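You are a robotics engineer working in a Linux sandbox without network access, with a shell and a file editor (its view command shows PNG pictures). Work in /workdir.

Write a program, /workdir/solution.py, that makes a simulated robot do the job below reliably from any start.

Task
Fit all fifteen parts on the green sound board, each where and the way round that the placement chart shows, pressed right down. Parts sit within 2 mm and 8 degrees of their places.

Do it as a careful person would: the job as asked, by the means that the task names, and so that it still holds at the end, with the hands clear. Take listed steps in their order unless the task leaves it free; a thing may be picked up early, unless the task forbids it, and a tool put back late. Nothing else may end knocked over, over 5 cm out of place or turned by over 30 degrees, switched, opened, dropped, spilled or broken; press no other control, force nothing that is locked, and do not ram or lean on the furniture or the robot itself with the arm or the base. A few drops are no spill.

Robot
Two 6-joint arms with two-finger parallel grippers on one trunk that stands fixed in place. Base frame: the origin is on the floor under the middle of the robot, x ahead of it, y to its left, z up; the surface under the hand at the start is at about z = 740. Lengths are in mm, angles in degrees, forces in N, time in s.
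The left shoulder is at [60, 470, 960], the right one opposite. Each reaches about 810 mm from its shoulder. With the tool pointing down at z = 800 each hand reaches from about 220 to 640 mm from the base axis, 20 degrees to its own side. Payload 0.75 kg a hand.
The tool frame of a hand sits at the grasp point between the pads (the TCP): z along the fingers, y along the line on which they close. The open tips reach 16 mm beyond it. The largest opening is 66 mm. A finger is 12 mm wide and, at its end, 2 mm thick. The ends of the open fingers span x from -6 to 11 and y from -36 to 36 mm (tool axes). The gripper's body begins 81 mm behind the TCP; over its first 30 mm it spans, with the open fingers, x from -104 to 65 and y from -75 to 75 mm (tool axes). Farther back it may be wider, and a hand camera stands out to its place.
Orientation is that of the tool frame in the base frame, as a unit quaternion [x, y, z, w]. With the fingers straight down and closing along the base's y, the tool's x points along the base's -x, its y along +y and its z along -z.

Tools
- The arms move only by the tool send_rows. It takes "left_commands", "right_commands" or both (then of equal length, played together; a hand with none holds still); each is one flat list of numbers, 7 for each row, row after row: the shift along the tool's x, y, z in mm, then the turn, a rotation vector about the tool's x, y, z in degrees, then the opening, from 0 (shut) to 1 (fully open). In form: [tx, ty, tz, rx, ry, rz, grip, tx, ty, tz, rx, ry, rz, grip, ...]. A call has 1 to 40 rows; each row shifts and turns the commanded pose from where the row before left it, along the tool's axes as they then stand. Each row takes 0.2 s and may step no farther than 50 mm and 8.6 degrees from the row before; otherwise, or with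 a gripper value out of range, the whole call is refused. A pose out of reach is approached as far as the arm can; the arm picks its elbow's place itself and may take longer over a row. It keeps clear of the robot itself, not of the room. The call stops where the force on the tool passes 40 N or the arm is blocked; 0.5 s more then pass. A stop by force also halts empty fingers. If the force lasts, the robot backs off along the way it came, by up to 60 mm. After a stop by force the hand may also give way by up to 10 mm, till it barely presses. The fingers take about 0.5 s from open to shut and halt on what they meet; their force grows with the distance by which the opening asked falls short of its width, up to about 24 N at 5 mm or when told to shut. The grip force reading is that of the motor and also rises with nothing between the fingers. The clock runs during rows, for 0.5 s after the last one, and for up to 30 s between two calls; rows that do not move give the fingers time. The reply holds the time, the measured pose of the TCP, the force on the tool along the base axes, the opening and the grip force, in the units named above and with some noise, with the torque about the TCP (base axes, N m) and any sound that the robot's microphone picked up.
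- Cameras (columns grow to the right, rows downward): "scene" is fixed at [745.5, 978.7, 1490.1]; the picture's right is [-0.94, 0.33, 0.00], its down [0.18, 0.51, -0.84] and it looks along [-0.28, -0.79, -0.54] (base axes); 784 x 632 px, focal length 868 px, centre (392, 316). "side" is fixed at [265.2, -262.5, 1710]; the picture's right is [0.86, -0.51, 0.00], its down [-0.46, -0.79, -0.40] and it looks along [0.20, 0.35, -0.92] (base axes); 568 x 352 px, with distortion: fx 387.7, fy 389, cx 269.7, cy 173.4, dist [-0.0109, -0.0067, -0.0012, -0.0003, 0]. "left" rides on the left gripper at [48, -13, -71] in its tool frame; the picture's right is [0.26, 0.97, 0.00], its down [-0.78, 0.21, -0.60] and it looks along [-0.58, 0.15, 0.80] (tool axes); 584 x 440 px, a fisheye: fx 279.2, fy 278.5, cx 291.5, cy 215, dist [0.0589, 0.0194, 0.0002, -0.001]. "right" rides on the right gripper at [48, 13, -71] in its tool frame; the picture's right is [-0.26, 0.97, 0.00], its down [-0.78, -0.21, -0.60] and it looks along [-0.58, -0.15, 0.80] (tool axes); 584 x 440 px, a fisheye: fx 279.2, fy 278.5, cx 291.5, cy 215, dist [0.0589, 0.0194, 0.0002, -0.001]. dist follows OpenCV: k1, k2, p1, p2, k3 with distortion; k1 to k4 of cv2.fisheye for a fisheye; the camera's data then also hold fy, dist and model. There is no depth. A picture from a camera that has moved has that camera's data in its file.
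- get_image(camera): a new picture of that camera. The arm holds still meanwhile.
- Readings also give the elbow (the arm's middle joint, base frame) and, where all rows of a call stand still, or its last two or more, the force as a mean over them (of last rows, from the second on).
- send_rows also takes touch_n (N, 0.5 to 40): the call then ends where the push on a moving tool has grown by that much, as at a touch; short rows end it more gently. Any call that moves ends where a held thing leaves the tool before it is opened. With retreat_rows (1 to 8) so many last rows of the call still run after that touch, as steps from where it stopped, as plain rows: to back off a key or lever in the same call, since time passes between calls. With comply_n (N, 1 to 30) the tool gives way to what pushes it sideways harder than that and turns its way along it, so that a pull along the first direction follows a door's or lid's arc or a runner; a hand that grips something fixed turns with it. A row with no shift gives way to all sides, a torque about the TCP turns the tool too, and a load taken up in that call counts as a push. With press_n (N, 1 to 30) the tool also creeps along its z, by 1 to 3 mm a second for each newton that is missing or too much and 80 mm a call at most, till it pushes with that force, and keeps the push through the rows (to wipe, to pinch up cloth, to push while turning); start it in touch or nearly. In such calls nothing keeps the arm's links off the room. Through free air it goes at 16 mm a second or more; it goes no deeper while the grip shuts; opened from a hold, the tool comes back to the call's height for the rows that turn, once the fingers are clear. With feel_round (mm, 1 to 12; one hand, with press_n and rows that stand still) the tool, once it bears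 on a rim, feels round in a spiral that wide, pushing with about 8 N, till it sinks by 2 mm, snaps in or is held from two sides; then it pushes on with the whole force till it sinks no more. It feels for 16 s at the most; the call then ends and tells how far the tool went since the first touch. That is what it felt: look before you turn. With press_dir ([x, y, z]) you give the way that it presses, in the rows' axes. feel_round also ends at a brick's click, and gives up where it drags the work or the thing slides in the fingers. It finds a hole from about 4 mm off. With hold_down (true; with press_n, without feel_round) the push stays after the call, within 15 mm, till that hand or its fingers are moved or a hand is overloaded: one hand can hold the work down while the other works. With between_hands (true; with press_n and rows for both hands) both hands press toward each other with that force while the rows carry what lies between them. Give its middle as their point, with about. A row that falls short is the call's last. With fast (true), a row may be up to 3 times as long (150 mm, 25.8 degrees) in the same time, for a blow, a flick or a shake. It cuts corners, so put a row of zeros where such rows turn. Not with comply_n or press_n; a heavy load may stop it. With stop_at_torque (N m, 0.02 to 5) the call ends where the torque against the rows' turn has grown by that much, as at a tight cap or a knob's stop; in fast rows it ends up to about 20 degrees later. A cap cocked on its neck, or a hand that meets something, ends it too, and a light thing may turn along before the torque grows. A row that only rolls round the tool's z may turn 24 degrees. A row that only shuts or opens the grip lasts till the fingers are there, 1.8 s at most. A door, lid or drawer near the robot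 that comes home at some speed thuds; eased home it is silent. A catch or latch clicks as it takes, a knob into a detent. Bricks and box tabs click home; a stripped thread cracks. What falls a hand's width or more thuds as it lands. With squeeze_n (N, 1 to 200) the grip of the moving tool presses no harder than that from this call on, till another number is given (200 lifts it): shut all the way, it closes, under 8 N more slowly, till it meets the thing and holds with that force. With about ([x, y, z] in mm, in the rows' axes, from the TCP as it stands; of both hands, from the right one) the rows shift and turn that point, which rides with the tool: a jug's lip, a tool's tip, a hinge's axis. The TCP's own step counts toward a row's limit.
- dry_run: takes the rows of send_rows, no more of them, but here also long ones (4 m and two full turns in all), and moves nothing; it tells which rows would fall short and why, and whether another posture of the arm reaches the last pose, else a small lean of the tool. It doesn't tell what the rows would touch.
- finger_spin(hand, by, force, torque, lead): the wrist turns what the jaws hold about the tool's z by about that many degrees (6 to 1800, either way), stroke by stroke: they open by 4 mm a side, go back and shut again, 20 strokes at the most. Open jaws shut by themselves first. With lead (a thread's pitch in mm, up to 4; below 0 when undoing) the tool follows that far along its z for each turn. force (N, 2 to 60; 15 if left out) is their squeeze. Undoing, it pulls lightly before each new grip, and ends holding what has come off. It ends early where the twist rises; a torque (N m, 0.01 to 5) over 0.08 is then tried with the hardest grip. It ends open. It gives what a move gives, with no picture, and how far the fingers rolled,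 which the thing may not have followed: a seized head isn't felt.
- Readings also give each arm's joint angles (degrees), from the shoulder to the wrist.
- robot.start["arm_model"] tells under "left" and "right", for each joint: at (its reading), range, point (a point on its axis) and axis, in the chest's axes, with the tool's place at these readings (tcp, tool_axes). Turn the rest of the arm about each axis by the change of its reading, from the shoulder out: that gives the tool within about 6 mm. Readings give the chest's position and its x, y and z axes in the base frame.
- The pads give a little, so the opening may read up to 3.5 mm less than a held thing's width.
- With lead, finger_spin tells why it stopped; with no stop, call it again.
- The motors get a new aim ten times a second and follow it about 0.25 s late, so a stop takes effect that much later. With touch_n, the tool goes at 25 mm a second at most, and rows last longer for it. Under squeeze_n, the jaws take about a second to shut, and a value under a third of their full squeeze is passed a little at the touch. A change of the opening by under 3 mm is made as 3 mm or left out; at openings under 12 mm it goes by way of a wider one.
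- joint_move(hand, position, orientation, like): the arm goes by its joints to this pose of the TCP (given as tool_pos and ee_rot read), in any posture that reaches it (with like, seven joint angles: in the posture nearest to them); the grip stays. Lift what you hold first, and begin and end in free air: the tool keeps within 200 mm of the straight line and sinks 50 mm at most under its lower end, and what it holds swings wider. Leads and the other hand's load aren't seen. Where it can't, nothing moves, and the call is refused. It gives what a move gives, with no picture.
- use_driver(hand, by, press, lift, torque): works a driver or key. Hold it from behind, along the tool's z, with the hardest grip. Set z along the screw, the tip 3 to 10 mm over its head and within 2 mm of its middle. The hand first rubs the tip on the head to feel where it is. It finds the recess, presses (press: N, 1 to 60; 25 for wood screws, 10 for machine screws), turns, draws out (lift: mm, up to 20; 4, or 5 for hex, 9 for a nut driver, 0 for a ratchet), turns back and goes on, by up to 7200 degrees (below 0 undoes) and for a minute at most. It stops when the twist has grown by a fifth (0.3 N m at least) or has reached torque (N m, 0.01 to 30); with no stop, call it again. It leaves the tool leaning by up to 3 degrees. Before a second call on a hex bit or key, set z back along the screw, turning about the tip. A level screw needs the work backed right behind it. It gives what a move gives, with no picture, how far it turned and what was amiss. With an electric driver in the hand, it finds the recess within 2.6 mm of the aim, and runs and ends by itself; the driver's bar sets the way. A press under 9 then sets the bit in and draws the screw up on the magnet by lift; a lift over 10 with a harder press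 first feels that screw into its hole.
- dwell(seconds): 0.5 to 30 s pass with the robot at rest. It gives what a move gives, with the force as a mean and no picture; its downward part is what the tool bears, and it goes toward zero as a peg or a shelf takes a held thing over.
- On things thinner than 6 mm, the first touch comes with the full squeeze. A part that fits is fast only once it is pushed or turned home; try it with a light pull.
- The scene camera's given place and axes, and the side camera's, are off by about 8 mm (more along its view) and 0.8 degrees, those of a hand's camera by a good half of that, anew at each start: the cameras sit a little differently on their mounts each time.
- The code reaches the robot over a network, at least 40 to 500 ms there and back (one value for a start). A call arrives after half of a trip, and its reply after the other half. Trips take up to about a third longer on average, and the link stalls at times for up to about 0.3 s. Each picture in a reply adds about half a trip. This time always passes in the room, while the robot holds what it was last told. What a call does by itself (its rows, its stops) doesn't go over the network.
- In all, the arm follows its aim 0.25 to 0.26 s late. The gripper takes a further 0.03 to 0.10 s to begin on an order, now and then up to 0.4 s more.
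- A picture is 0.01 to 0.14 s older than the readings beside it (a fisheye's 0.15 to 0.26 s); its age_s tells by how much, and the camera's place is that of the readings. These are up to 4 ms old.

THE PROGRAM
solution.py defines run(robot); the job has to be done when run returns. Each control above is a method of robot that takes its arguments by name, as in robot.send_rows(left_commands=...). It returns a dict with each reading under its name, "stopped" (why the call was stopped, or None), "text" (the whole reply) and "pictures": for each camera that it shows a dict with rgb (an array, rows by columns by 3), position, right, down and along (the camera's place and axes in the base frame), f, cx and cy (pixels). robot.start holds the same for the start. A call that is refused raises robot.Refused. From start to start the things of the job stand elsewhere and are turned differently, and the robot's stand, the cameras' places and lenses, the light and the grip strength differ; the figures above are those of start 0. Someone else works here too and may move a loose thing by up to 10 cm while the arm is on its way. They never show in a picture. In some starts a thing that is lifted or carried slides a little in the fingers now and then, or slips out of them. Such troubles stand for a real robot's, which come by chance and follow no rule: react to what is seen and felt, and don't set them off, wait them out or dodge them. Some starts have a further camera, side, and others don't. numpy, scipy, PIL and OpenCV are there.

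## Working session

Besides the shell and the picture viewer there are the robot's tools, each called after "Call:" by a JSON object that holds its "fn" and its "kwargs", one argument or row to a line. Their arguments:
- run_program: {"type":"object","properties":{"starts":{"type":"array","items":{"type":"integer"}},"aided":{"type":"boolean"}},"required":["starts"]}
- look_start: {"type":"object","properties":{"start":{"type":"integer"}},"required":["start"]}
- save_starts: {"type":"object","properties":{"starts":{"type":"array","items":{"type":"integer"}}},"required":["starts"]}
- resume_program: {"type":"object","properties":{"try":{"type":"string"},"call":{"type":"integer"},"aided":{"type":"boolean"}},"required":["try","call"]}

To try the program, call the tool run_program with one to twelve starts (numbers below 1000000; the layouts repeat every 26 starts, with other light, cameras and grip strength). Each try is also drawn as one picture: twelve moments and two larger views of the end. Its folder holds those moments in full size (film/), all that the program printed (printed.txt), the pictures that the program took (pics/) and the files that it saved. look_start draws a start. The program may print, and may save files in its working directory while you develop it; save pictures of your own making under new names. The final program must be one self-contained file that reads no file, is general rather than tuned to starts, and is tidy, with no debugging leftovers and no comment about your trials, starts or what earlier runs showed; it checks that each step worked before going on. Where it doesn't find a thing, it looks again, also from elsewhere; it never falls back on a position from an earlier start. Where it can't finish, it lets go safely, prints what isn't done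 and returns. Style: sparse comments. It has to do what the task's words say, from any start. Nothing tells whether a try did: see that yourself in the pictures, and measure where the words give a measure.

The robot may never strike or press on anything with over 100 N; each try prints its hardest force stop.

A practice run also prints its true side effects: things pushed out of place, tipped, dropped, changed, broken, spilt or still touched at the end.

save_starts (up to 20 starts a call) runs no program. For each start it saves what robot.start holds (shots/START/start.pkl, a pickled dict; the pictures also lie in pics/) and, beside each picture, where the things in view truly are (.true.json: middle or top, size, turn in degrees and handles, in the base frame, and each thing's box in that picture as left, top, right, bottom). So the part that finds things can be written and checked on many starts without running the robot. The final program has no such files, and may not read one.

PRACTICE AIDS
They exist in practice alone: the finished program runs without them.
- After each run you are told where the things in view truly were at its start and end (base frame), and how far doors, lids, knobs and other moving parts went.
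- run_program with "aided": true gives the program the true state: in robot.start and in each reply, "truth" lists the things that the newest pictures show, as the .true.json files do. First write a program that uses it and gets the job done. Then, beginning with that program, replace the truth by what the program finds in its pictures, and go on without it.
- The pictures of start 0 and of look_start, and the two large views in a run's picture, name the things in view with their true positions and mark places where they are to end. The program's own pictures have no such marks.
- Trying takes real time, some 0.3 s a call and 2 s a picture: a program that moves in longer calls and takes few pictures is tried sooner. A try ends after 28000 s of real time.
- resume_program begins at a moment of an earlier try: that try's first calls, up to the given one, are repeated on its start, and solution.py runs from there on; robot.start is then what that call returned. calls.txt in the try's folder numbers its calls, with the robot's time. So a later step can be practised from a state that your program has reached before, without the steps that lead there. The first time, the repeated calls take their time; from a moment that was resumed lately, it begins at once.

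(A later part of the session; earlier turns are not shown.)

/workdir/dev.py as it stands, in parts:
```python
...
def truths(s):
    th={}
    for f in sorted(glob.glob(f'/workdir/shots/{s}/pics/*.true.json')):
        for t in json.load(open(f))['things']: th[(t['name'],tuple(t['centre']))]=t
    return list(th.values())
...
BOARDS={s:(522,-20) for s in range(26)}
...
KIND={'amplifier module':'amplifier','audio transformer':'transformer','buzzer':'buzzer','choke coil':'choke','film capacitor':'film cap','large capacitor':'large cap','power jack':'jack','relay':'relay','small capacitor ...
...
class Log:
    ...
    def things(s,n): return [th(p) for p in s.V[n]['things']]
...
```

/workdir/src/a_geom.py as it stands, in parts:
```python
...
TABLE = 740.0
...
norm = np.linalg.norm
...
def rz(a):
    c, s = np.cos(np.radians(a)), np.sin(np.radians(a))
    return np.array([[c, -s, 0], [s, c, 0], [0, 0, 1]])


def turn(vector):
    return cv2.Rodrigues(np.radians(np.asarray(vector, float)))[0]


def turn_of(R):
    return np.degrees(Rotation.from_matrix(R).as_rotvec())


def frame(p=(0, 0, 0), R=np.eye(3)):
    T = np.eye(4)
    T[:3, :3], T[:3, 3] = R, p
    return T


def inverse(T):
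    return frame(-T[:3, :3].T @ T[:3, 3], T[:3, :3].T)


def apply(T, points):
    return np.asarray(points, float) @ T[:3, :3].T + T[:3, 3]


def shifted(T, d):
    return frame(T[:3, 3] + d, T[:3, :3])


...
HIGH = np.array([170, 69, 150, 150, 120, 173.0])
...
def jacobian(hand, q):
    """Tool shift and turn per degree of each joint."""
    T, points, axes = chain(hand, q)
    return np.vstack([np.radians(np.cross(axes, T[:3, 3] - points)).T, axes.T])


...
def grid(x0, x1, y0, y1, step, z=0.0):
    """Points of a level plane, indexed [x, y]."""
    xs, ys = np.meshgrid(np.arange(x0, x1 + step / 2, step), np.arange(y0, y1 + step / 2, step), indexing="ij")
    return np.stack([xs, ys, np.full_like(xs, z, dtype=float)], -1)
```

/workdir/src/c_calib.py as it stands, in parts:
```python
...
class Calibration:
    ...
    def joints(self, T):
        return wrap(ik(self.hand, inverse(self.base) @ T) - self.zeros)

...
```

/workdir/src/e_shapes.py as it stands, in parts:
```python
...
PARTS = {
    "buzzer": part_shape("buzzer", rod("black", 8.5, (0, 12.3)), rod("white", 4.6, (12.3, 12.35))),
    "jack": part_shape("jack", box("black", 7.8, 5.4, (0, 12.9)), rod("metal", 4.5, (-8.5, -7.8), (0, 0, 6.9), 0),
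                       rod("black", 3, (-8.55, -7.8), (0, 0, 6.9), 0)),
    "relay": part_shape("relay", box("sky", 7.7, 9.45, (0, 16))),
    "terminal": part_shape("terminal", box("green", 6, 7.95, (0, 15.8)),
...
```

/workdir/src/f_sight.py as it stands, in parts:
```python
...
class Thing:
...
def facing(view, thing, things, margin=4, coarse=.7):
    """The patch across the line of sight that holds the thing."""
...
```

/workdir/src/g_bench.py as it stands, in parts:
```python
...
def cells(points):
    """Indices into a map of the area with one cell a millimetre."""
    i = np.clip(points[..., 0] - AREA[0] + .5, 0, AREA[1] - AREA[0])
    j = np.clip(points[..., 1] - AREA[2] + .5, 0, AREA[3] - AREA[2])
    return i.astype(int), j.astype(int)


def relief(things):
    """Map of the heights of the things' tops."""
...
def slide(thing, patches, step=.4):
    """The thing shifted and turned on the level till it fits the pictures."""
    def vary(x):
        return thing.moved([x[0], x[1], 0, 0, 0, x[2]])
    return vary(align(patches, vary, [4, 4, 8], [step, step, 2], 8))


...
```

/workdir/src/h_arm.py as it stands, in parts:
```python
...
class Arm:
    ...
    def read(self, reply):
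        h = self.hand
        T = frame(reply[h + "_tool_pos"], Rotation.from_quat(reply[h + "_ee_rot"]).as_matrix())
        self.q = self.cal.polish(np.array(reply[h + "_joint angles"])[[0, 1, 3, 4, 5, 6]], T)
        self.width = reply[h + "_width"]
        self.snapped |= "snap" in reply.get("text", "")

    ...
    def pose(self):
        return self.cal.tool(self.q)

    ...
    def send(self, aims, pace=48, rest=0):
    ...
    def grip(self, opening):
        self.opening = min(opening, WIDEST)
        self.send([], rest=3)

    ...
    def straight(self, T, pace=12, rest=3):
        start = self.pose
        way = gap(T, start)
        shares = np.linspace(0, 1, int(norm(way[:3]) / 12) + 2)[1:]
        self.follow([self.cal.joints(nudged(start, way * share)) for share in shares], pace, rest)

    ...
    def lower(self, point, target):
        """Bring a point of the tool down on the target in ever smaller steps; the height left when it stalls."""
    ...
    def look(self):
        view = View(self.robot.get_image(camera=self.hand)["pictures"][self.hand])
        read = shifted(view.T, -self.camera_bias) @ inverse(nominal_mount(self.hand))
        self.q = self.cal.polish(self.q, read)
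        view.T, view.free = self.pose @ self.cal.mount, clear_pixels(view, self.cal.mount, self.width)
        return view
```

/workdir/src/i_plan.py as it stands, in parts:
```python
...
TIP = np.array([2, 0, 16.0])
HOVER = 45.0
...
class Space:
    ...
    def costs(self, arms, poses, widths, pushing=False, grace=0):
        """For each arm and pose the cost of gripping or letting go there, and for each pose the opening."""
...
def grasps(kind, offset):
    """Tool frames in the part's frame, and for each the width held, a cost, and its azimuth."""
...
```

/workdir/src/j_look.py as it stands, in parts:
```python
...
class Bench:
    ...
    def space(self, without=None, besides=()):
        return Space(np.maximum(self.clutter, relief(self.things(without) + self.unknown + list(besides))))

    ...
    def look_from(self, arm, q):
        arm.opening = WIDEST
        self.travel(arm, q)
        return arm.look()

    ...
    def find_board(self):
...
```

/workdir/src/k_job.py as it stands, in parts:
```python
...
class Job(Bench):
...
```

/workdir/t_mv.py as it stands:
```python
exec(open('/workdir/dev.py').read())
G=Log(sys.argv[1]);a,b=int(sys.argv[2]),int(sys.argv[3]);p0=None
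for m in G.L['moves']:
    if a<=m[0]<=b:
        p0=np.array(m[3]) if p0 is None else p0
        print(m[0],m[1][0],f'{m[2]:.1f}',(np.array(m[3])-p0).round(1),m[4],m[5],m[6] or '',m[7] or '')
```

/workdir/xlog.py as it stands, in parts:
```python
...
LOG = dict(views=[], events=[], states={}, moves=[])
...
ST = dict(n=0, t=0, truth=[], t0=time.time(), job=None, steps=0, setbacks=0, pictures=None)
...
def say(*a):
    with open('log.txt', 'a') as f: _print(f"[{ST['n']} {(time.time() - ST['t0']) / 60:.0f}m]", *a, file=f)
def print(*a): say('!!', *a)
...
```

```bash
cd /workdir && for s in 25 8; do echo == $s; grep -v -E "atlas|lower|own \[|picked|confirm True" runs/030_start$s/log.txt | cut -c1-150 | awk '!/ show /|| c++<8' | head -48; done; python t_mv.py 030_start3 196 203; python t_mv.py 030_start3 238 246; ls runs/030_start3 runs/030_start3/film
```

```text
== 25
[20 1m] cal right 8 8 [524.5 -10.5] [0.24, 0.27, 0.1, 0.09, 0.07, 0.05]
[39 2m] cal left 8 8 [524.5 -10.5] [0.13, 0.19, 0.22, 0.07, 0.11, 0.04]
[122 10m] inspect [-304. -404.   -8.] None None [5.8, 4.6, 5.1]
[149 13m] inspect [246. 324.  -8.] None None [4.0, 3.1, 3.5]
[156 13m] inspect [-304. -506.   -8.] None None [4.0, 3.1, 3.5]
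[163 14m] survey {'voice module': 1, 'small cap': 1} 3 [[-304.0, -404.0], [246.0, 324.0], [-304.0, -506.0], [-294.0, -250.0]]
[187 16m] inspect [-304.  180.   -8.] None None [1.2, 2.6, 4.7]
[193 17m] inspect [ 60. 520.  -8.] None None [1.2, 2.6, 4.7]
[200 17m] survey {'small cap': 1} 3 [[-304.0, 180.0]]
[200 17m] BZ1 FIT right cost 0.1 lean 22 open 24 at [-106.   65.   -4.] tilt 0 roll -103 yaw 139
[220 19m]  show [ -0.   -0.1  -0.9  16.3   0.7 -38.1]
[233 19m]  push SNAP 0.5 1.5 1.8 2.2 3.6 > 7.5 xy [-0.0, 0.0] q2 52
[235 19m] C5 FIT right cost 0.1 lean 22 open 26 at [ -54. -219.    3.] tilt 0 roll -16 yaw -160
[252 20m]  show [-0.5 -0.  -3.5 -0.2 -9.1 -0.8]
[277 22m]  show [ 2.  -0.  -8.9 -0.4 -7.5 -0.2]
[277 22m] !! the film cap cannot be fitted as it is held: putting it back
[285 22m] C5 FIT right cost 0.1 lean 22 open 16 at [ -55. -219.    3.] tilt 0 roll -16 yaw -160
[293 23m] inspect [ -55. -219.    3.] ('film cap', 'tilt 0 roll -114 yaw 17') (12519, 639, 'film cap', 3) [3.9, 1.7, 2.4]
[293 23m]  confirm False [0. 0. 0. 0. 0. 0.] 0.5
[293 23m] C5 FIT right cost 0.1 lean 22 open 16 at [ -50. -218.    3.] tilt 0 roll -114 yaw 17
[315 24m]  show [ -2.1   0.2  -7.5  -1.1 -27.9   0.3]
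[315 24m] !! the film cap cannot be fitted as it is held: putting it back
[316 24m] !! the right arm stopped: stopped in row 13 (right hand): the force on the tool passed its limit at 48 N (the readings are from after the st
[343 26m] inspect [-208. -140.   -8.] ('voice module', 'tilt 94 roll -0 yaw 156') (38799, 19163, 'voice module', 3) [4.7, 4.7, 3.9]
[349 27m] inspect [-118. -130.   -8.] ('transformer', 'tilt 90 roll -0 yaw 178') (24275, 12577, 'transformer', 3) [3.1, 4.4, 1.9]
[356 28m] inspect [242. 328.  -8.] None None [3.1, 4.4, 1.9]
[363 28m] inspect [-148. -154.   -8.] ('choke', 'tilt 90 roll -31 yaw 44') (20873, 2680, 'choke', 3) [5.6, 4.9, 4.2]
[370 29m] inspect [-158.   22.   -8.] ('large cap', 'tilt 90 roll 125 yaw -73') (16272, 5921, 'large cap', 3) [1.6, 1.7, 1.6]
[377 30m] inspect [-234. -120.   -8.] ('amplifier', 'tilt 105 roll -180 yaw 69') (37888, 1018, 'amplifier', 3) [4.9, 4.9, 4.4]
[383 30m] inspect [-258.  -34.    4.] ('film cap', 'tilt 11 roll -105 yaw -6') (21892, 2656, 'film cap', 3) [4.0, 4.0, 3.4]
[383 30m] survey {'small cap': 1} 3 [[242.0, 328.0]]
[383 30m] C5 FIT right cost 0.2 lean 12 open 16 at [-256.  -33.   12.] tilt 11 roll -105 yaw -6
[401 31m] heard ['heard: thud']
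[401 31m] !! the left arm stopped: stopped in row 1 (right hand): the held thing left the tool; the commanded pose is now the measured one: putting it
[412 32m] C5 FIT right cost 0.5 lean 22 open 26 at [-256.  -33.   12.] tilt 11 roll -105 yaw -6
[420 32m] inspect [-256.  -33.   12.] None None [-4.9]
[420 32m] !! the film cap is no longer where it was
[445 34m] inspect [114.   4.  -8.] ('relay', 'tilt 90 roll -0 yaw -114') (17246, 2106, 'relay', 3) [4.3, 4.0, 2.8]
[451 35m] inspect [132.  -6.  -8.] ('film cap', 'tilt 90 roll -0 yaw 37') (14338, 2868, 'film cap', 3) [4.0, 5.6, 5.3]
[458 36m] inspect [ -8. 122.  -8.] ('large cap', 'tilt 90 roll -13 yaw -172') (7826, 3171, 'large cap', 3) [3.3, -1.3, 0.4]
[465 36m] inspect [104. -14.  -8.] None None [3.3, -1.3, 0.4]
[472 37m] inspect [58. 88.  6.] ('small cap', 'tilt 0 roll 125 yaw 2') (10335, 625, 'small cap', 3) [0.9, 2.1, 4.0]
[472 37m] survey {} 3 [[104.0, -14.0], [100.0, -34.0], [-70.0, -266.0], [-290.0, -64.0], [98.0, -54.0], [-302.0, -156.0], [-278.0, -98.0], [-238.0, 22
[472 37m] U2 FIT right cost 0.4 lean 42 open 33 at [-205. -141.  -11.] tilt 94 roll -0 yaw 156
[490 38m]  show [-0.4  0.1 -1.   0.3 -4.5 -1.9]
[490 38m] !! the voice module cannot be fitted as it is held: putting it back
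[501 39m] U2 FIT right cost 1.6 lean 42 open 33 at [-204. -142.  -11.] tilt 94 roll -0 yaw 155
[518 40m]  show [-0.9  0.2 -0.3 -0.3 -0.  -0.1]
== 8
[20 1m] cal left 8 8 [520.2 -14. ] [0.19, 0.22, 0.1, 0.04, 0.08, 0.03]
[39 2m] cal right 8 8 [520.2 -14. ] [0.19, 0.2, 0.35, 0.08, 0.13, 0.05]
[148 14m] survey {'voice module': 1} 3 [[-146.0, 174.0], [246.0, -288.0]]
[172 16m] inspect [-300.  208.   -8.] None None [2.2, 1.4, 0.4]
[179 17m] survey {} 3 [[-300.0, 208.0], [-300.0, 186.0]]
[179 17m] J2 FIT left cost 0.1 lean 22 open 19 at [ 61. 211.   3.] tilt 0 roll 2 yaw 100
[199 18m]  show [  2.9   1.1 -12.2   1.  -17.1   0.8]
[199 18m] !! the terminal cannot be fitted as it is held: putting it back
[216 19m] J2 FIT left cost 0.2 lean 45 open 19 at [ 61. 211.   3.] tilt 0 roll 2 yaw 100
[233 20m]  show [  5.3  -1.1 -11.1  -0.7  -0.8  -1.5]
[233 20m] !! the terminal cannot be fitted as it is held: putting it back
[247 21m] J2 FIT left cost 0.4 lean 22 open 19 at [ 62. 210.   3.] tilt 0 roll 2 yaw 99
[266 22m]  show [ -2.    0.5  -9.6   0.8 -66.4   0.2]
[266 22m] !! the terminal cannot be fitted as it is held: putting it back
[276 22m] J2 FIT left cost 0.5 lean 45 open 19 at [ 63. 210.   3.] tilt 0 roll 2 yaw 98
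[299 24m]  show [ -7.2   0.2  -2.7   2.9 -89.6  -0.4]
[299 24m] !! the terminal cannot be fitted as it is held: putting it back
[315 25m] J2 FIT left cost 1.3 lean 22 open 19 at [ 63. 210.   3.] tilt 0 roll 2 yaw 98
[323 25m] inspect [ 63. 210.   3.] ('terminal', 'tilt 0 roll -11 yaw 96') (16482, 1838, 'terminal', 3) [1.8, 2.7, 2.9]
[323 25m]  confirm False [0. 0. 0. 0. 0. 0.] -1.4
[323 25m] J2 FIT left cost 1.3 lean 22 open 19 at [ 61. 208.  10.] tilt 0 roll -11 yaw 96
[342 27m]  show [  4.7   0.1 -11.3   0.9 -11.4  -0.6]
[342 27m] !! the terminal cannot be fitted as it is held: putting it back
[357 27m] J2 FIT left cost 1.4 lean 45 open 19 at [ 61. 208.  10.] tilt 0 roll -11 yaw 98
[375 28m]  show [ 5.2  0.5 -9.2  2.   7.8  1.5]
[375 28m] !! the terminal cannot be fitted as it is held: putting it back
[391 29m] J2 FIT left cost 1.6 lean 22 open 19 at [ 61. 207.  10.] tilt 0 roll -11 yaw 98
[405 30m] heard ['heard: thud']
[407 30m]  show [  4.6  -0.2 -19.9   0.7 -58.   -1.7]
[407 30m] !! the terminal cannot be fitted as it is held: putting it back
[417 31m] J2 FIT left cost 1.7 lean 45 open 19 at [ 61. 206.  10.] tilt 0 roll -11 yaw 97
[429 32m] inspect [ 61. 206.  10.] ('terminal', 'tilt 91 roll 173 yaw -174') (24111, 106, 'terminal', 5) [4.0, 5.0, 4.8]
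[429 32m]  confirm False [0. 0. 0. 0. 0. 0.] 2.7
[429 32m] BZ1 FIT left cost 0.4 lean 45 open 24 at [-161.  216.   -4.] tilt 0 roll 47 yaw 73
[446 33m]  show [ 1.4  0.3 -1.3  2.2  2.1 -4. ]
[446 33m] !! the buzzer cannot be fitted as it is held: putting it back
[461 34m] BZ1 FIT left cost 0.4 lean 45 open 24 at [-161.  216.   -4.] tilt 0 roll 47 yaw 73
[465 34m] !! the fingers did not get down round the buzzer
[490 36m] inspect [-104.   -8.   -8.] None (24761, 2612, 'large cap', 3) [4.4, 3.0, -1.2]
[496 37m] inspect [-100.   50.   -8.] None None [4.4, 3.0, -1.2]
[502 37m] inspect [-142.  184.   -8.] None None [4.4, 3.0, -1.2]
[508 38m] inspect [280. 244.  -8.] None None [4.4, 3.0, -1.2]
[508 38m] survey {'large cap': 2, 'transformer': 1, 'small cap': 1, 'jack': 1} 3 [[-104.0, -8.0], [-100.0, 50.0], [-142.0, 184.0], [-114.0, 10.0], [28
[508 38m] BZ1 FIT left cost 0.6 lean 45 open 24 at [-160.  216.   -4.] tilt 0 roll 47 yaw 73
[513 38m] !! the fingers did not get down round the buzzer
[538 40m] inspect [-102.   -8.   -8.] ('large cap', 'tilt 90 roll -136 yaw -88') (35907, 5109, 'large cap', 3) [4.0, 3.5, 3.2]
[548 42m] inspect [-178.  154.   -8.] None (-8139, -8139, 'volume', 5) [-4.9, -4.6, -4.8]
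[555 42m] inspect [-288. -130.   -8.] None None [-4.9, -4.6, -4.8]
196 r 673.8 [0. 0. 0.] [-7.6, -5.1, 2.1] 15.9  
197 r 675.0 [0.2 0.1 0.1] [-6.9, -4.9, 2.4] 15.9  
198 r 676.1 [ 1.8  0.9 -0.3] [-7.4, -5.0, 1.2] 15.9  
199 r 677.3 [ 1.4  0.4 -2.7] [-1.6, -0.2, 1.1] 15.9  
200 r 678.7 [ 0.5  0.6 -4.4] [-1.0, 1.0, 0.1] 8.6  
201 r 680.0 [ 0.3  0.  -3.5] [2.9, 5.0, -5.9] 8.6 stopped in row 5 (right hand): the force on the tool passed its limit at 40 N (the readings are from after the stop); the commanded pose is now the measured one 
202 r 681.5 [ 0.5  0.7 -4.1] [20.3, 14.2, -16.5] 8.6  
203 r 682.7 [-0.7  0.3 -4.3] [-2.1, -1.0, 0.6] 16.6  
238 r 778.8 [0. 0. 0.] [-4.5, -5.5, 1.4] 25.7  
239 r 779.9 [ 0.6  0.8 -1.2] [0.8, 1.7, 2.0] 25.7  
240 r 781.1 [-0.5 -0.5 -3.8] [0.1, 1.5, 2.6] 25.7  
241 r 782.3 [-1.  -0.5 -5.8] [2.0, 3.2, 2.1] 25.7  
242 r 783.4 [-1.9 -0.9 -6.4] [2.2, 2.2, 1.9] 25.7  
243 r 784.2 [-2.8 -0.5 -7. ] [-2.8, -2.5, 0.1] 28.1 stopped in row 1 (right hand): the force on the tool passed its limit at 40 N (the readings are from after the stop); the commanded pose is now the measured one 
244 r 786.7 [-11.3  -1.8  -0.8] [19.1, 21.4, -27.7] 18.2  
245 r 788.2 [-13.  -11.   -3.3] [-1.9, -2.2, 0.1] 39.8 stopped in row 3 (right hand): the force on the tool passed its limit at 40 N (the readings are from after the stop); the commanded pose is now the measured one 
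246 r 790.5 [-12.4  -8.9  27.5] [1.4, 1.8, -3.3] 65.8  
runs/030_start3:
calls.txt
film
film.png
log.pkl
log.txt
pics
printed.txt
solution.py

runs/030_start3/film:
00_0s.png
01_46s.png
02_106s.png
03_169s.png
04_306s.png
05_515s.png
06_746s.png
07_1167s.png
08_1365s.png
09_1606s.png
10_1985s.png
11_2276s.png
```

```bash
cd /workdir && cat build.py && sed -n 1,40p src/b_board.py && python - <<'E'
exec(open('dev.py').read())
for s in range(26):
    for t in truths(s):
        if t['name'] in KIND and t['name']!='voice module' and t['centre'][2]>754 :
            print(s,t['name'],(np.array(t['centre'])-np.r_[BOARDS[s],754]).round(1),{k:v for k,v in t.items() if k not in('name','centre','box')})
E
```

```text
import sys,glob,pickle,base64
# build.py            -> clean solution.py
# build.py "dict(..)" [try call] [extra.py] -> with the logging wrapper (and a restored state)
s=''.join(open(f).read() for f in sorted(glob.glob('/workdir/src/[a-y]_*.py')))
a=sys.argv[1:];extra=[x for x in a if x.endswith('.py')];a=[x for x in a if x not in extra]
if a:
    s+=open('/workdir/xlog.py').read()+f'CFG.update({a[0]})\n'
    if len(a)>1:
        import zlib
        L=pickle.load(open(f'/workdir/runs/{a[1]}/log.pkl','rb'));S=dict(L['states'][int(a[2])],marks=None)
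        s+=f"import zlib,base64\nCFG['restore']=zlib.decompress(base64.b64decode({base64.b64encode(zlib.compress(pickle.dumps((S,(L['marks'][0],[p.round() for p in L['marks'][1]])))))!r}))\n"
s+=''.join(open(f).read() for f in extra)
open('/workdir/solution.py','w').write(s)


# ---------------------------------------------------------------- the board
# Board and part frames: x away from the robot, y to the left, z up; the origin is on the board's top.

SLOTS = {
    "U1": ("amplifier", 40, 71), "C1": ("large cap", 40, 37), "C2": ("large cap", 40, 3),
    "T1": ("transformer", 40, -32), "U2": ("voice module", 40, -68),
    "K1": ("relay", -4, 67), "L1": ("choke", -4, 33), "C3": ("small cap", -4, 0),
    "BZ1": ("buzzer", -4, -34), "C4": ("small cap", -4, -67),
    "J1": ("jack", -47, 69), "J2": ("terminal", -47, 34), "J3": ("terminal", -47, -2),
    "C5": ("film cap", -42, -35), "VR1": ("volume", -42, -68),
}
PITCH = {"amplifier": 18, "large cap": 10, "transformer": 14, "voice module": 18, "relay": 12, "choke": 8,
         "small cap": 6, "buzzer": 10, "jack": 8, "terminal": 8, "film cap": 15, "volume": 10}


def pin_places(kind):
    half = (X if kind == "jack" else Y) * PITCH[kind] / 2
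    return np.array([-half, half])


HOLES = np.vstack([pin_places(kind) + [x, y, 0] for kind, x, y in SLOTS.values()])


def spot_board(view):
    """Rough frame of the green board in its dark holder, and how well it matches."""
    step, n = 3, 81
    points = grid(180, 920, -620, 520, step, BOARD_TOP)
    r, g, b = view.sample(points, cv2.blur(view.rgb, (2, 2))).astype(np.float32).transpose(2, 0, 1)
    leafy, green = np.clip((g - b) / (g + 10), 0, .4), np.clip((g - r) / (g + 10), 0, .4)
    offsets = (np.indices((n, n)).transpose(1, 2, 0) - n // 2) * step
    best = (0, None)
    for yaw in range(-30, 31, 3):
        outside = (abs(offsets @ rz(yaw)[:2, :2]) - [62, 90]).max(-1)
        zones = [outside < 0, (outside >= 0) & (outside < 14), (outside >= 14) & (outside < 25)]
        inner, rim, around = [(m / m.sum()).astype(np.float32) for m in zones]
        score = cv2.matchTemplate(leafy, inner - (rim + around) / 2, cv2.TM_CCORR)
        score += cv2.matchTemplate(green, (inner + around) / 2 - rim, cv2.TM_CCORR)
        i, j = np.unravel_index(score.argmax(), score.shape)
0 terminal block [-49.  47.   4.] {'size': [16.0, 12.0, 23.0], 'yaw': -168.0, 'tilt': 0, 'foot_top_z': [747.0, 770.0]}
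3 film capacitor [-43. -66.   4.] {'size': [19.0, 9.0, 23.0], 'yaw': -78.0, 'tilt': 0, 'foot_top_z': [747.0, 770.0]}
8 terminal block [ 61. 212.   3.] {'size': [16.0, 12.0, 23.0], 'yaw': 8.0, 'tilt': 0, 'foot_top_z': [746.0, 769.0]}
13 terminal block [ 15. 150.   2.] {'size': [16.0, 12.0, 23.0], 'yaw': 87.0, 'tilt': 0, 'foot_top_z': [745.0, 768.0]}
13 large capacitor [-54.  89.  11.] {'size': [18.0, 18.0, 37.0], 'yaw': 172.0, 'tilt': 0, 'foot_top_z': [747.0, 784.0]}
16 film capacitor [-51. -54.   4.] {'size': [19.0, 9.0, 23.0], 'yaw': 74.0, 'tilt': 0, 'foot_top_z': [746.0, 769.0]}
17 buzzer [ 40. -22.   2.] {'size': [17.0, 17.0, 19.0], 'yaw': 63.0, 'tilt': 0, 'foot_top_z': [747.0, 766.0]}
23 film capacitor [  19. -146.    4.] {'size': [19.0, 9.0, 23.0], 'yaw': 64.0, 'tilt': 0, 'foot_top_z': [746.0, 769.0]}
25 film capacitor [ -66. -216.    4.] {'size': [19.0, 9.0, 23.0], 'yaw': 107.0, 'tilt': 0, 'foot_top_z': [746.0, 769.0]}
25 small capacitor [63. 86.  6.] {'size': [13.0, 13.0, 28.0], 'yaw': -90.0, 'tilt': 0, 'foot_top_z': [746.0, 774.0]}
```

```bash
cd /workdir && cat > x8.py <<'E'

KIND={'amplifier module':'amplifier','audio transformer':'transformer','buzzer':'buzzer','choke coil':'choke','film capacitor':'film cap','large capacitor':'large cap','power jack':'jack','relay':'relay','small capacitor':'small cap','terminal block':'terminal','voice module':'voice module','volume control':'volume'}
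def work(j):
    T0=j.arms[0].robot.start['truth']
    j.find_board(); j.clutter=np.maximum(relief([])+25,j.clutter*(j.clutter>900))
    j.clutter[cells(grid(-80,80,-108,108,.7)+j.board[:3,3])]=TABLE
    nominal=min([(522,-20),(522,-120)],key=lambda b:norm(j.board[:2,3]-b));off=j.board[:3,3]-np.r_[nominal,754]
    def find(tr): return [t for t in tr if t['name'] in KIND and t['centre'][2]>754 and (abs(np.array(t['centre'][:2])-nominal)<[80,108]).all()]
    t=find(T0+ST['truth'])[0];kind=KIND[t['name']];R=rz(t['yaw']+90)
    part=Thing(kind,PARTS[kind],frame(np.array(t['centre'])+off-R@PARTS[kind].middle,R));j.loose.append(part)
    frames,widths,fees,az=grasps(kind,0)
    cost,op=j.space(part).costs(j.arms,part.T@frames,widths,True);cost=cost+fees+.03*widths+.1*(frames[:,:3,:3]@TIP+frames[:,:3,3])[:,2]
    a,g=np.unravel_index(cost.argmin(),cost.shape);arm=j.arms[a];goal=part.T@frames[g]
    say(kind,arm.hand,cost.min(),'lean',np.degrees(np.arccos(-goal[2,2])),'tip',apply(frames[g],TIP),'az',az[g])
    v=j.look_from(arm,arm.cal.joints(shifted(goal,HOVER*Z)));v.slack=.1
    part.T=slide(part,[facing(v,part,j.things(part),7)]).T;goal=part.T@frames[g]
    foot=part.T[:3,3].copy()
    def tr():
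        arm.look();return [(np.array(u['centre'])-t['centre'],u['yaw']-t['yaw'],u['tilt']) for u in ST['truth'] if u['name']==t['name'] and norm(np.array(u['centre'])-t['centre'])<70]
    for name,axis,amps in (('twist',Z,(5,10,18,28)),('rock x',np.cross(goal[:3,1],Z),(4,8,14,22)),('rock y',goal[:3,1],(5,10,18)),('drag x',np.cross(goal[:3,1],Z),(12,24,32)),('drag y',goal[:3,1],(12,24,32))):
        try:
            arm.opening=op[g]+2;arm.straight(shifted(goal,14*Z));arm.lower(TIP,apply(goal,TIP));arm.grip(0)
            origin=arm.pose;lead=arm.aim-arm.q
            say(name,'gripped',arm.width,tr())
            def act(T,F):
                q=arm.cal.joints(T)
                give=np.degrees(np.degrees(F@jacobian(arm.hand,q)[:3])/1000/arm.STIFFNESS)
                arm.send([np.minimum(q+lead+give,HIGH+1)],pace=15,rest=1)
            for amp in amps:
                out=[]
                for sgn in (1,-1):
                    if name[0]=='d': act(origin,10*Z+sgn*amp*axis/norm(axis))
                    else: act(frame(foot)@frame(R=turn(sgn*amp*axis/norm(axis)))@frame(-foot)@origin,12*Z)
                    d=arm.pose@inverse(origin)
                    out.append((apply(d,foot)-foot,round(float(turn_of(d[:3,:3])@axis/norm(axis)),1),arm.width,LOG['moves'][-1][4]))
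                    if amp==amps[-1] or amp==amps[-2]: out.append(tr())
                say(' ',amp,*out)
            act(origin,12*Z);r=tr();say(' end',arm.pose[:3,3]-origin[:3,3],r)
            if r and r[0][0][2]>5: say('FREE');break
            act(origin,0*Z)
        except Setback as e: say(str(e)[:90],tr())
        arm.grip(op[g]+6);arm.straight(shifted(arm.pose,16*Z));r=tr()
        if r:
            part.T=frame(np.array(t['centre'])+r[0][0]+off-R@PARTS[kind].middle,rz(r[0][1])@R);goal=part.T@frames[g];foot=part.T[:3,3].copy()
    arm.grip(op[g]+6);arm.straight(shifted(arm.pose,45*Z));raise Stop
Job.work=work
E
python build.py "dict(steps=40,setbacks=7)" x8.py && python -c "import solution"
```

```text
(no output)
```

Call:
{"fn": "run_program", "kwargs": {
  "starts": [0,3,13,17],
  "aided": true
}}

```text
start 0: the program ran to its end; ended at 178 s after 79 calls; force stops 0; side effects: sb j3 is still touched; picture: runs/031_start0/film.png
truly, at the start (base frame, mm): buzzer middle [490.0, 264.0, 749.0], turned -2.0 degrees; power jack middle [636.0, -32.0, 745.0], turned 77.0 degrees; relay middle [332.0, -81.0, 748.0], turned 80.0 degrees; terminal block middle [557.0, 265.0, 746.0], turned 180.0 degrees; terminal block middle [473.0, 27.0, 758.0], turned -168.0 degrees; film capacitor middle [650.0, -228.0, 744.0], turned 150.0 degrees; choke coil middle [400.0, -265.0, 747.0], turned 159.0 degrees; volume control middle [622.0, 41.0, 747.0], turned -57.0 degrees; audio transformer middle [397.0, -166.0, 749.0], turned 146.0 degrees; small capacitor middle [606.0, 288.0, 746.0], turned 165.0 degrees; small capacitor middle [588.0, -306.0, 746.0], turned 51.0 degrees; voice module middle [588.0, -235.0, 762.0], turned -90.0 degrees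; large capacitor middle [377.0, 263.0, 749.0], turned 170.0 degrees; large capacitor middle [410.0, -49.0, 749.0], turned -45.0 degrees; amplifier module middle [340.0, -32.0, 747.0], turned -64.0 degrees; minus key middle [456.0, 400.0, 755.0], turned -109.0 degrees
truly, at the end (base frame, mm): buzzer middle [490.0, 264.0, 749.0], turned -2.0 degrees; power jack middle [636.0, -32.0, 745.0], turned 77.0 degrees; relay middle [332.0, -81.0, 748.0], turned 80.0 degrees; terminal block middle [557.0, 265.0, 746.0], turned 180.0 degrees; terminal block middle [473.0, 27.0, 758.0], turned -169.0 degrees; film capacitor middle [650.0, -228.0, 744.0], turned 150.0 degrees; choke coil middle [400.0, -265.0, 747.0], turned 159.0 degrees; volume control middle [622.0, 41.0, 747.0], turned -57.0 degrees; audio transformer middle [397.0, -166.0, 749.0], turned 146.0 degrees; small capacitor middle [606.0, 288.0, 746.0], turned 165.0 degrees; small capacitor middle [588.0, -306.0, 746.0], turned 51.0 degrees; voice module middle [588.0, -235.0, 762.0], turned -90.0 degrees; large capacitor middle [377.0, 263.0, 749.0], turned 170.0 degrees; large capacitor middle [410.0, -49.0, 749.0], turned -45.0 degrees; amplifier module middle [340.0, -32.0, 747.0], turned -64.0 degrees; pink parts tray middle [522.0, 170.0, 746.0], turned -90.0 degrees
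seated 0 steps 0 setbacks 0 4 min

start 3: the program ran to its end; ended at 231 s after 132 calls; force stops 3, the hardest at 40 N; side effects: none; picture: runs/031_start3/film.png
truly, at the start (base frame, mm): buzzer middle [427.0, -39.0, 748.0], turned 88.0 degrees; power jack middle [538.0, -336.0, 745.0], turned 169.0 degrees; relay middle [609.0, 91.0, 748.0], turned -162.0 degrees; terminal block middle [670.0, 217.0, 746.0], turned -69.0 degrees; terminal block middle [631.0, 292.0, 746.0], turned -94.0 degrees; film capacitor middle [479.0, -86.0, 758.0], turned -78.0 degrees; choke coil middle [347.0, -322.0, 747.0], turned -67.0 degrees; volume control middle [360.0, -80.0, 747.0], turned -120.0 degrees; audio transformer middle [299.0, -75.0, 749.0], turned 104.0 degrees; small capacitor middle [433.0, 298.0, 746.0], turned 101.0 degrees; small capacitor middle [611.0, -20.0, 746.0], turned -92.0 degrees; voice module middle [595.0, -234.0, 762.0], turned -91.0 degrees; large capacitor middle [321.0, -137.0, 749.0], turned 25.0 degrees; large capacitor middle [359.0, -22.0, 749.0], turned 172.0 degrees; amplifier module middle [364.0, 89.0, 747.0], turned 22.0 degrees; white parts tray middle [529.0, -208.0, 746.0], turned -91.0 degrees
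truly, at the end (base frame, mm): buzzer middle [427.0, -39.0, 748.0], turned 88.0 degrees; power jack middle [538.0, -336.0, 745.0], turned 169.0 degrees; relay middle [609.0, 91.0, 748.0], turned -162.0 degrees; terminal block middle [670.0, 217.0, 746.0], turned -69.0 degrees; terminal block middle [631.0, 292.0, 746.0], turned -94.0 degrees; film capacitor middle [479.0, -85.0, 758.0], turned -78.0 degrees; choke coil middle [347.0, -322.0, 747.0], turned -67.0 degrees; volume control middle [360.0, -80.0, 747.0], turned -120.0 degrees; audio transformer middle [299.0, -75.0, 749.0], turned 104.0 degrees; small capacitor middle [433.0, 298.0, 746.0], turned 101.0 degrees; small capacitor middle [611.0, -20.0, 746.0], turned -92.0 degrees; voice module middle [595.0, -234.0, 762.0], turned -91.0 degrees; large capacitor middle [321.0, -137.0, 749.0], turned 25.0 degrees; large capacitor middle [359.0, -22.0, 749.0], turned 172.0 degrees; amplifier module middle [364.0, 89.0, 747.0], turned 22.0 degrees; white parts tray middle [529.0, -208.0, 746.0], turned -91.0 degrees
seated 0 steps 0 setbacks 0 5 min

start 13: the program ran to its end; ended at 176 s after 70 calls; force stops 1, the hardest at 40 N; side effects: sb c2 is still touched; picture: runs/031_start13/film.png
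truly, at the start (base frame, mm): buzzer middle [644.0, 168.0, 749.0], turned 43.0 degrees; power jack middle [442.0, -236.0, 749.0], turned 155.0 degrees; relay middle [634.0, 48.0, 748.0], turned 129.0 degrees; terminal block middle [528.0, 332.0, 746.0], turned -22.0 degrees; terminal block middle [537.0, 130.0, 756.0], turned 87.0 degrees; film capacitor middle [304.0, 110.0, 744.0], turned -85.0 degrees; choke coil middle [320.0, 64.0, 747.0], turned -108.0 degrees; volume control middle [389.0, 64.0, 747.0], turned 90.0 degrees; audio transformer middle [595.0, -327.0, 749.0], turned 142.0 degrees; small capacitor middle [382.0, 14.0, 746.0], turned -100.0 degrees; small capacitor middle [408.0, -306.0, 746.0], turned -116.0 degrees; voice module middle [606.0, -239.0, 762.0], turned -91.0 degrees; large capacitor middle [484.0, 281.0, 749.0], turned -10.0 degrees; large capacitor middle [468.0, 69.0, 765.0], turned 172.0 degrees; amplifier module middle [326.0, -144.0, 747.0], turned -145.0 degrees; minus key middle [456.0, 400.0, 755.0], turned -109.0 degrees
truly, at the end (base frame, mm): buzzer middle [644.0, 168.0, 749.0], turned 43.0 degrees; power jack middle [442.0, -236.0, 749.0], turned 155.0 degrees; relay middle [634.0, 48.0, 748.0], turned 129.0 degrees; terminal block middle [528.0, 332.0, 746.0], turned -22.0 degrees; terminal block middle [537.0, 130.0, 756.0], turned 87.0 degrees; film capacitor middle [304.0, 110.0, 744.0], turned -85.0 degrees; choke coil middle [320.0, 64.0, 747.0], turned -108.0 degrees; volume control middle [389.0, 64.0, 747.0], turned 90.0 degrees; audio transformer middle [595.0, -327.0, 749.0], turned 142.0 degrees; small capacitor middle [382.0, 14.0, 746.0], turned -100.0 degrees; small capacitor middle [408.0,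 -306.0, 746.0], turned -116.0 degrees; voice module middle [606.0, -239.0, 762.0], turned -91.0 degrees; large capacitor middle [484.0, 281.0, 749.0], turned -10.0 degrees; large capacitor middle [468.0, 69.0, 765.0], turned 163.0 degrees; amplifier module middle [326.0, -144.0, 747.0], turned -145.0 degrees; pink parts tray middle [513.0, 161.0, 746.0], turned -93.0 degrees
seated 0 steps 0 setbacks 0 4 min

start 17: the program ran to its end; ended at 272 s after 147 calls; force stops 0; side effects: none; picture: runs/031_start17/film.png
truly, at the start (base frame, mm): buzzer middle [562.0, -142.0, 756.0], turned 63.0 degrees; power jack middle [331.0, -181.0, 745.0], turned -74.0 degrees; relay middle [290.0, 35.0, 748.0], turned 76.0 degrees; terminal block middle [404.0, -9.0, 746.0], turned 83.0 degrees; terminal block middle [342.0, 7.0, 746.0], turned 70.0 degrees; film capacitor middle [646.0, -148.0, 744.0], turned -126.0 degrees; choke coil middle [610.0, -105.0, 747.0], turned -134.0 degrees; volume control middle [407.0, -161.0, 747.0], turned 178.0 degrees; audio transformer middle [360.0, -72.0, 749.0], turned 147.0 degrees; small capacitor middle [649.0, 161.0, 746.0], turned 170.0 degrees; small capacitor middle [429.0, -66.0, 746.0], turned -39.0 degrees; voice module middle [588.0, -335.0, 762.0], turned -90.0 degrees; large capacitor middle [517.0, 183.0, 749.0], turned -19.0 degrees; large capacitor middle [587.0, -239.0, 749.0], turned 156.0 degrees; amplifier module middle [608.0, -436.0, 747.0], turned 66.0 degrees; pink parts tray middle [522.0, 70.0, 746.0], turned -90.0 degrees
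truly, at the end (base frame, mm): buzzer middle [562.0, -141.0, 756.0], turned 63.0 degrees; power jack middle [331.0, -181.0, 745.0], turned -74.0 degrees; relay middle [290.0, 35.0, 748.0], turned 76.0 degrees; terminal block middle [404.0, -9.0, 746.0], turned 83.0 degrees; terminal block middle [342.0, 7.0, 746.0], turned 70.0 degrees; film capacitor middle [646.0, -148.0, 744.0], turned -126.0 degrees; choke coil middle [610.0, -105.0, 747.0], turned -134.0 degrees; volume control middle [407.0, -161.0, 747.0], turned 178.0 degrees; audio transformer middle [360.0, -72.0, 749.0], turned 147.0 degrees; small capacitor middle [649.0, 161.0, 746.0], turned 170.0 degrees; small capacitor middle [429.0, -66.0, 746.0], turned -39.0 degrees; voice module middle [588.0, -335.0, 762.0], turned -90.0 degrees; large capacitor middle [517.0, 183.0, 749.0], turned -19.0 degrees; large capacitor middle [588.0, -238.0, 749.0], turned 66.0 degrees; amplifier module middle [608.0, -436.0, 747.0], turned 66.0 degrees; white parts tray middle [522.0, -310.0, 746.0], turned -90.0 degrees
seated 0 steps 0 setbacks 0 6 min
```

```bash
cd /workdir && for s in 0 3 13 17; do echo == $s; sed -e 's/array//g; s/np.float64//g; s/  */ /g' runs/031_start$s/log.txt | grep -v " cal \| lower" | cut -c1-260; done
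```

```text
== 0
[38 3m] terminal left 0.9162059432574015 lean 22.000000000000014 tip [0. 0.6 4.1] az 90
[52 3m] twist gripped 11.2 [(([0., 0., 0.]), -1.0, 0)]
[54 3m] 5 (([0. , 0.1, 2.5]), 3.4, 11.5, [-2.9, 9.1, -15.7]) (([ 1.5, -0. , 2.7]), -3.0, 11.5, [-6.9, 0.3, 5.2])
[56 3m] 10 (([2. , 0.6, 5.9]), 8.0, 12.2, [-7.8, 12.1, -1.5]) (([4.9, 0.3, 5.7]), -8.4, 12.6, [6.3, -7.4, -9.4])
[60 3m] 18 (([8.3, 2.9, 9.9]), 17.2, 12.6, [-7.1, 11.8, -5.1]) [(([0., 0., 0.]), 0.0, 0)] (([13.7, 0.1, 9.5]), -17.5, 10.8, [0.9, -0.7, 4.4]) [(([0., 0., 0.]), -1.0, 0)]
[62 3m] the left arm stopped: stopped in row 2 (left hand): the held thing left the tool; the comm [(([0., 0., 0.]), -1.0, 0)]
[73 4m] rock x gripped 11.2 [(([0., 0., 0.]), -1.0, 0)]
[75 4m] 4 (([ 0.8, -0.6, 0. ]), 3.4, 11.5, [2.9, -6.1, -1.7]) (([0.7, 0.8, 3.2]), -3.9, 11.9, [-12.8, 14.5, -6.6])
[77 4m] 8 (([ 2.7, -0.6, 3.8]), 7.6, 12.2, [5.0, -7.0, -4.3]) (([3.5, 1.4, 6.8]), -8.0, 11.5, [-10.0, 15.9, -8.8])
[79 4m] !! Traceback (most recent call last):
 File "solution.py", line 1975, in run
 try: _run(Spy(robot))
 ~~~~^^^^^^^^^^^^
 File "solution.py", line 1866, in run
 job.work()
 ~~~~~~~~^^
 File "solution.py", line 2015, in work
 else: act(frame(foot)@frame(R=turn(sgn*amp*axis/norm(axis)))@frame(-foot)@origin,12*Z)
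 ~~~^^^^^^^^^^^^^^^^^^^^^^^^^^^^^^^^^^^^^^^^^^^^^^^^^^^^^^^^^^^^^^^^^^^^^^^^^^^^^
 File "solution.py", line 2010, in act
 arm.send([np.minimum(q+lead+give,HIGH+1)],pace=15,rest=1)
 ~~~~~~~~^^^^^^^^^^^^^^^^^^^^^^^^^^^^^^^^^^^^^^^^^^^^^^^^^
 File "solution.py", line 1064, in send
 rows += self.rows_to(aim, pace)
 ~~~~~~~~~~~~^^^^^^^^^^^
 File "solution.py", line 1051, in rows_to
 count = int(abs(aim - self.aim).max() / 12) + 1
 ~~~^^^^^^^^^^^^^^^^^^^^^^^^^^^^^^^^
ValueError: cannot convert float NaN to integer

[79 4m] end; seated 0
== 3
[39 3m] film cap right 0.7768154377964975 lean 22.000000000000014 tip [0. 0.6 4.1] az 90
[53 3m] twist gripped 8.8 [(([0., 0., 0.]), 0.0, 0)]
[55 3m] 5 (([-0.5, 0.7, 2.9]), 2.7, 9.1, [-7.8, -3.2, -9.7]) (([-0.2, 2.2, 1.9]), -3.2, 8.6, [-1.2, -1.2, -1.5])
[57 3m] 10 (([-1.1, 3.4, 3.9]), 7.4, 9.6, [-9.7, -5.3, -9.8]) (([-0.7, 4.7, 1.9]), -7.2, 9.1, [3.8, 2.0, -2.1])
[61 3m] 18 (([-2.5, 6.4, 5.5]), 15.8, 11.2, [-7.2, -2.1, -11.9]) [(([0., 0., 0.]), 0.0, 0)] (([-0.9, 10.5, 2.2]), -16.0, 10.1, [4.7, 7.0, -3.9]) [(([0., 0., 0.]), 0.0, 0)]
[63 3m] the right arm stopped: stopped in row 7 (right hand): the held thing left the tool; the co [(([0., 0., 0.]), 0.0, 0)]
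[78 4m] rock x gripped 8.6 [(([0., 0., 0.]), 0.0, 0)]
[80 4m] 4 (([0.1, 1.1, 0.3]), 3.1, 8.8, [0.7, -0.8, -3.7]) (([-1. , 1.3, 3.9]), -3.4, 8.6, [-11.5, -8.3, -10.2])
[82 4m] 8 (([0.4, 2.8, 2.5]), 7.5, 9.6, [-5.9, -3.8, 0.5]) (([-1.8, 3.1, 6.6]), -7.9, 8.6, [-13.9, -8.7, -4.2])
[86 4m] 14 (([0.1, 5.4, 6.3]), 14.2, 9.9, [-2.8, -1.9, 0.8]) [(([0., 1., 0.]), 0.0, 0)] (([-2.6, 6.4, 10.8]), -13.4, 8.6, [12.7, 5.8, -19.2]) [(([0., 1., 0.]), 0.0, 0)]
[88 4m] the right arm stopped: stopped in row 3 (right hand): the force on the tool passed its lim [(([0., 1., 0.]), 0.0, 0)]
[101 4m] the right arm stopped: stopped in row 2 (right hand): the force on the tool passed its lim [(([0., 1., 0.]), 0.0, 0)]
[112 5m] drag x gripped 8.6 [(([0., 1., 0.]), 0.0, 0)]
[114 5m] the right arm stopped: stopped in row 7 (right hand): the arm was blocked; the commanded p [(([0., 1., 0.]), 0.0, 0)]
[125 5m] drag y gripped 8.6 [(([0., 1., 0.]), 0.0, 0)]
[127 5m] the right arm stopped: stopped in row 3 (right hand): the force on the tool passed its lim [(([0., 1., 0.]), 0.0, 0)]
[132 5m] stopped early
[132 5m] end; seated 0
== 13
[39 3m] large cap left 1.1970345308898915 lean 22.000000000000014 tip [2.2 0. 6.6] az 0
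[52 3m] the left arm stopped: stopped in row 1 (left hand): the force on the tool passed its limit [(([0., 0., 0.]), -3.0, 0)]
[62 3m] rock x gripped 16.9 [(([0., 0., 0.]), -10.0, 0)]
[64 4m] 4 (([-0.4, 0.9, 3.6]), 3.4, 16.9, [-9.5, 8.3, -11.0]) (([0.9, 0.5, 2.7]), -3.0, 16.7, [2.1, 1.1, -0.2])
[66 4m] 8 (([-1.1, 0.9, 4.6]), 7.7, 18.0, [-15.4, 12.4, -7.6]) (([ 1.1, -0.9, 3.2]), -7.0, 17.6, [4.0, -2.5, -3.9])
[70 4m] 14 (([-2.8, -1.6, 3.7]), 13.4, 20.0, [-14.9, 10.6, -11.1]) [(([1., 0., 0.]), -9.0, 1)] (([ 1.6, -15.7, 2.1]), -14.8, 14.9, [17.2, -17.2, -14.0]) [(([0., 0., 0.]), -9.0, 1)]
[70 4m] !! Traceback (most recent call last):
 File "solution.py", line 1975, in run
 try: _run(Spy(robot))
 ~~~~^^^^^^^^^^^^
 File "solution.py", line 1866, in run
 job.work()
 ~~~~~~~~^^
 File "solution.py", line 2015, in work
 else: act(frame(foot)@frame(R=turn(sgn*amp*axis/norm(axis)))@frame(-foot)@origin,12*Z)
 ~~~^^^^^^^^^^^^^^^^^^^^^^^^^^^^^^^^^^^^^^^^^^^^^^^^^^^^^^^^^^^^^^^^^^^^^^^^^^^^^
 File "solution.py", line 2010, in act
 arm.send([np.minimum(q+lead+give,HIGH+1)],pace=15,rest=1)
 ~~~~~~~~^^^^^^^^^^^^^^^^^^^^^^^^^^^^^^^^^^^^^^^^^^^^^^^^^
 File "solution.py", line 1064, in send
 rows += self.rows_to(aim, pace)
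 ~~~~~~~~~~~~^^^^^^^^^^^
 File "solution.py", line 1051, in rows_to
 count = int(abs(aim - self.aim).max() / 12) + 1
 ~~~^^^^^^^^^^^^^^^^^^^^^^^^^^^^^^^^
ValueError: cannot convert float NaN to integer

[70 4m] end; seated 0
== 17
[39 3m] buzzer right 1.0318154377964974 lean 22.000000000000014 tip [-0.6 0. 4.1] az 180
[54 3m] twist gripped 15.5 [(([0., 0., 0.]), 0.0, 0)]
[56 3m] 5 (([ 0.9, -0.1, 0.2]), 3.8, 15.5, [-3.7, 0.4, 0.2]) (([ 0.9, -0.7, 1.1]), -4.4, 15.5, [-15.3, -12.6, -10.3])
[58 3m] 10 (([ 3.4, -0.9, 0.9]), 9.2, 15.6, [-0.1, 0.8, -0.2]) (([ 2.7, -2.1, 2.8]), -9.3, 15.5, [-12.1, -12.2, -10.8])
[62 3m] the right arm stopped: stopped in row 6 (right hand): the held thing left the tool; the co [(([0., 1., 0.]), 0.0, 1)]
[76 4m] rock x gripped 15.6 [(([0., 1., 0.]), 0.0, 1)]
[78 4m] 4 (([-0.6, -0.8, 1. ]), 3.2, 15.5, [-12.0, -9.1, -12.3]) (([ 0.3, -0.1, 0.7]), -3.2, 16.1, [1.4, 3.5, -1.0])
[80 4m] 8 (([-0.7, -1.1, 2.5]), 7.8, 16.0, [-16.6, -13.4, -9.3]) (([1.1, 0.1, 2.2]), -7.4, 16.5, [-1.6, 0.6, 0.5])
[82 4m] the right arm stopped: stopped in row 5 (right hand): the held thing left the tool; the co [(([0., 1., 0.]), 0.0, 1)]
[94 4m] rock y gripped 15.6 [(([0., 1., 0.]), 0.0, 1)]
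[96 4m] 5 (([ 0.8, -0.8, 0.2]), 5.5, 15.6, [5.5, 5.9, -5.1]) (([-1.3, -0.2, 1.4]), -4.6, 15.6, [-10.6, -9.5, -14.2])
[100 4m] 10 (([ 1.7, -1.1, 1.8]), 10.7, 15.6, [3.9, 7.1, -6.1]) [(([0., 1., 0.]), 0.0, 1)] (([-1.4, 0.1, 3.4]), -9.8, 15.5, [-14.0, -10.8, -11.8]) [(([0., 1., 0.]), 0.0, 0)]
[104 4m] 18 (([ 2.1, -1.3, 3.9]), 19.4, 15.4, [2.0, 5.5, -6.1]) [(([0., 1., 0.]), 0.0, 0)] (([-1.5, 0.2, 5.1]), -18.1, 15.5, [-19.8, -13.8, -8.4]) [(([0., 1., 0.]), 0.0, 0)]
[106 5m] end [ 1. -0.6 4.5] [(([0., 1., 0.]), 0.0, 0)]
[119 5m] drag x gripped 15.5 [(([0., 1., 0.]), 0.0, 0)]
[121 5m] the right arm stopped: stopped in row 8 (right hand): the arm was blocked; the commanded p [(([0., 1., 0.]), 0.0, 0)]
[129 5m] drag y gripped 0.0 [(([0., 1., 0.]), 0.0, 0)]
[131 5m] 12 (([ 20.8, -55.2, 0.5]), 0.3, 0.0, [1.4, 0.6, -0.2]) (([-14.7, 56. , 7.1]), 1.0, 0.0, [4.7, 4.0, -2.1])
[135 5m] 24 (([ 24.4, -111.9, -4.8]), -0.8, 0.0, [-4.0, -2.8, 0.6]) [(([0., 1., 0.]), 0.0, 0)] (([-41.1, 109.2, 11.9]), 1.0, 0.0, [2.6, 3.2, -2.6]) [(([0., 1., 0.]), 0.0, 0)]
[139 5m] 32 (([ 27. , -147.5, -4.7]), -1.4, 0.0, [1.1, 1.2, 1.5]) [(([0., 1., 0.]), 0.0, 0)] (([-60.7, 145.8, 21.3]), 0.7, 0.0, [2.0, 2.4, -2.2]) [(([0., 1., 0.]), 0.0, 0)]
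[141 5m] end [7. 4.3 9.4] [(([0., 1., 0.]), 0.0, 0)]
[147 6m] stopped early
[147 6m] end; seated 0
```

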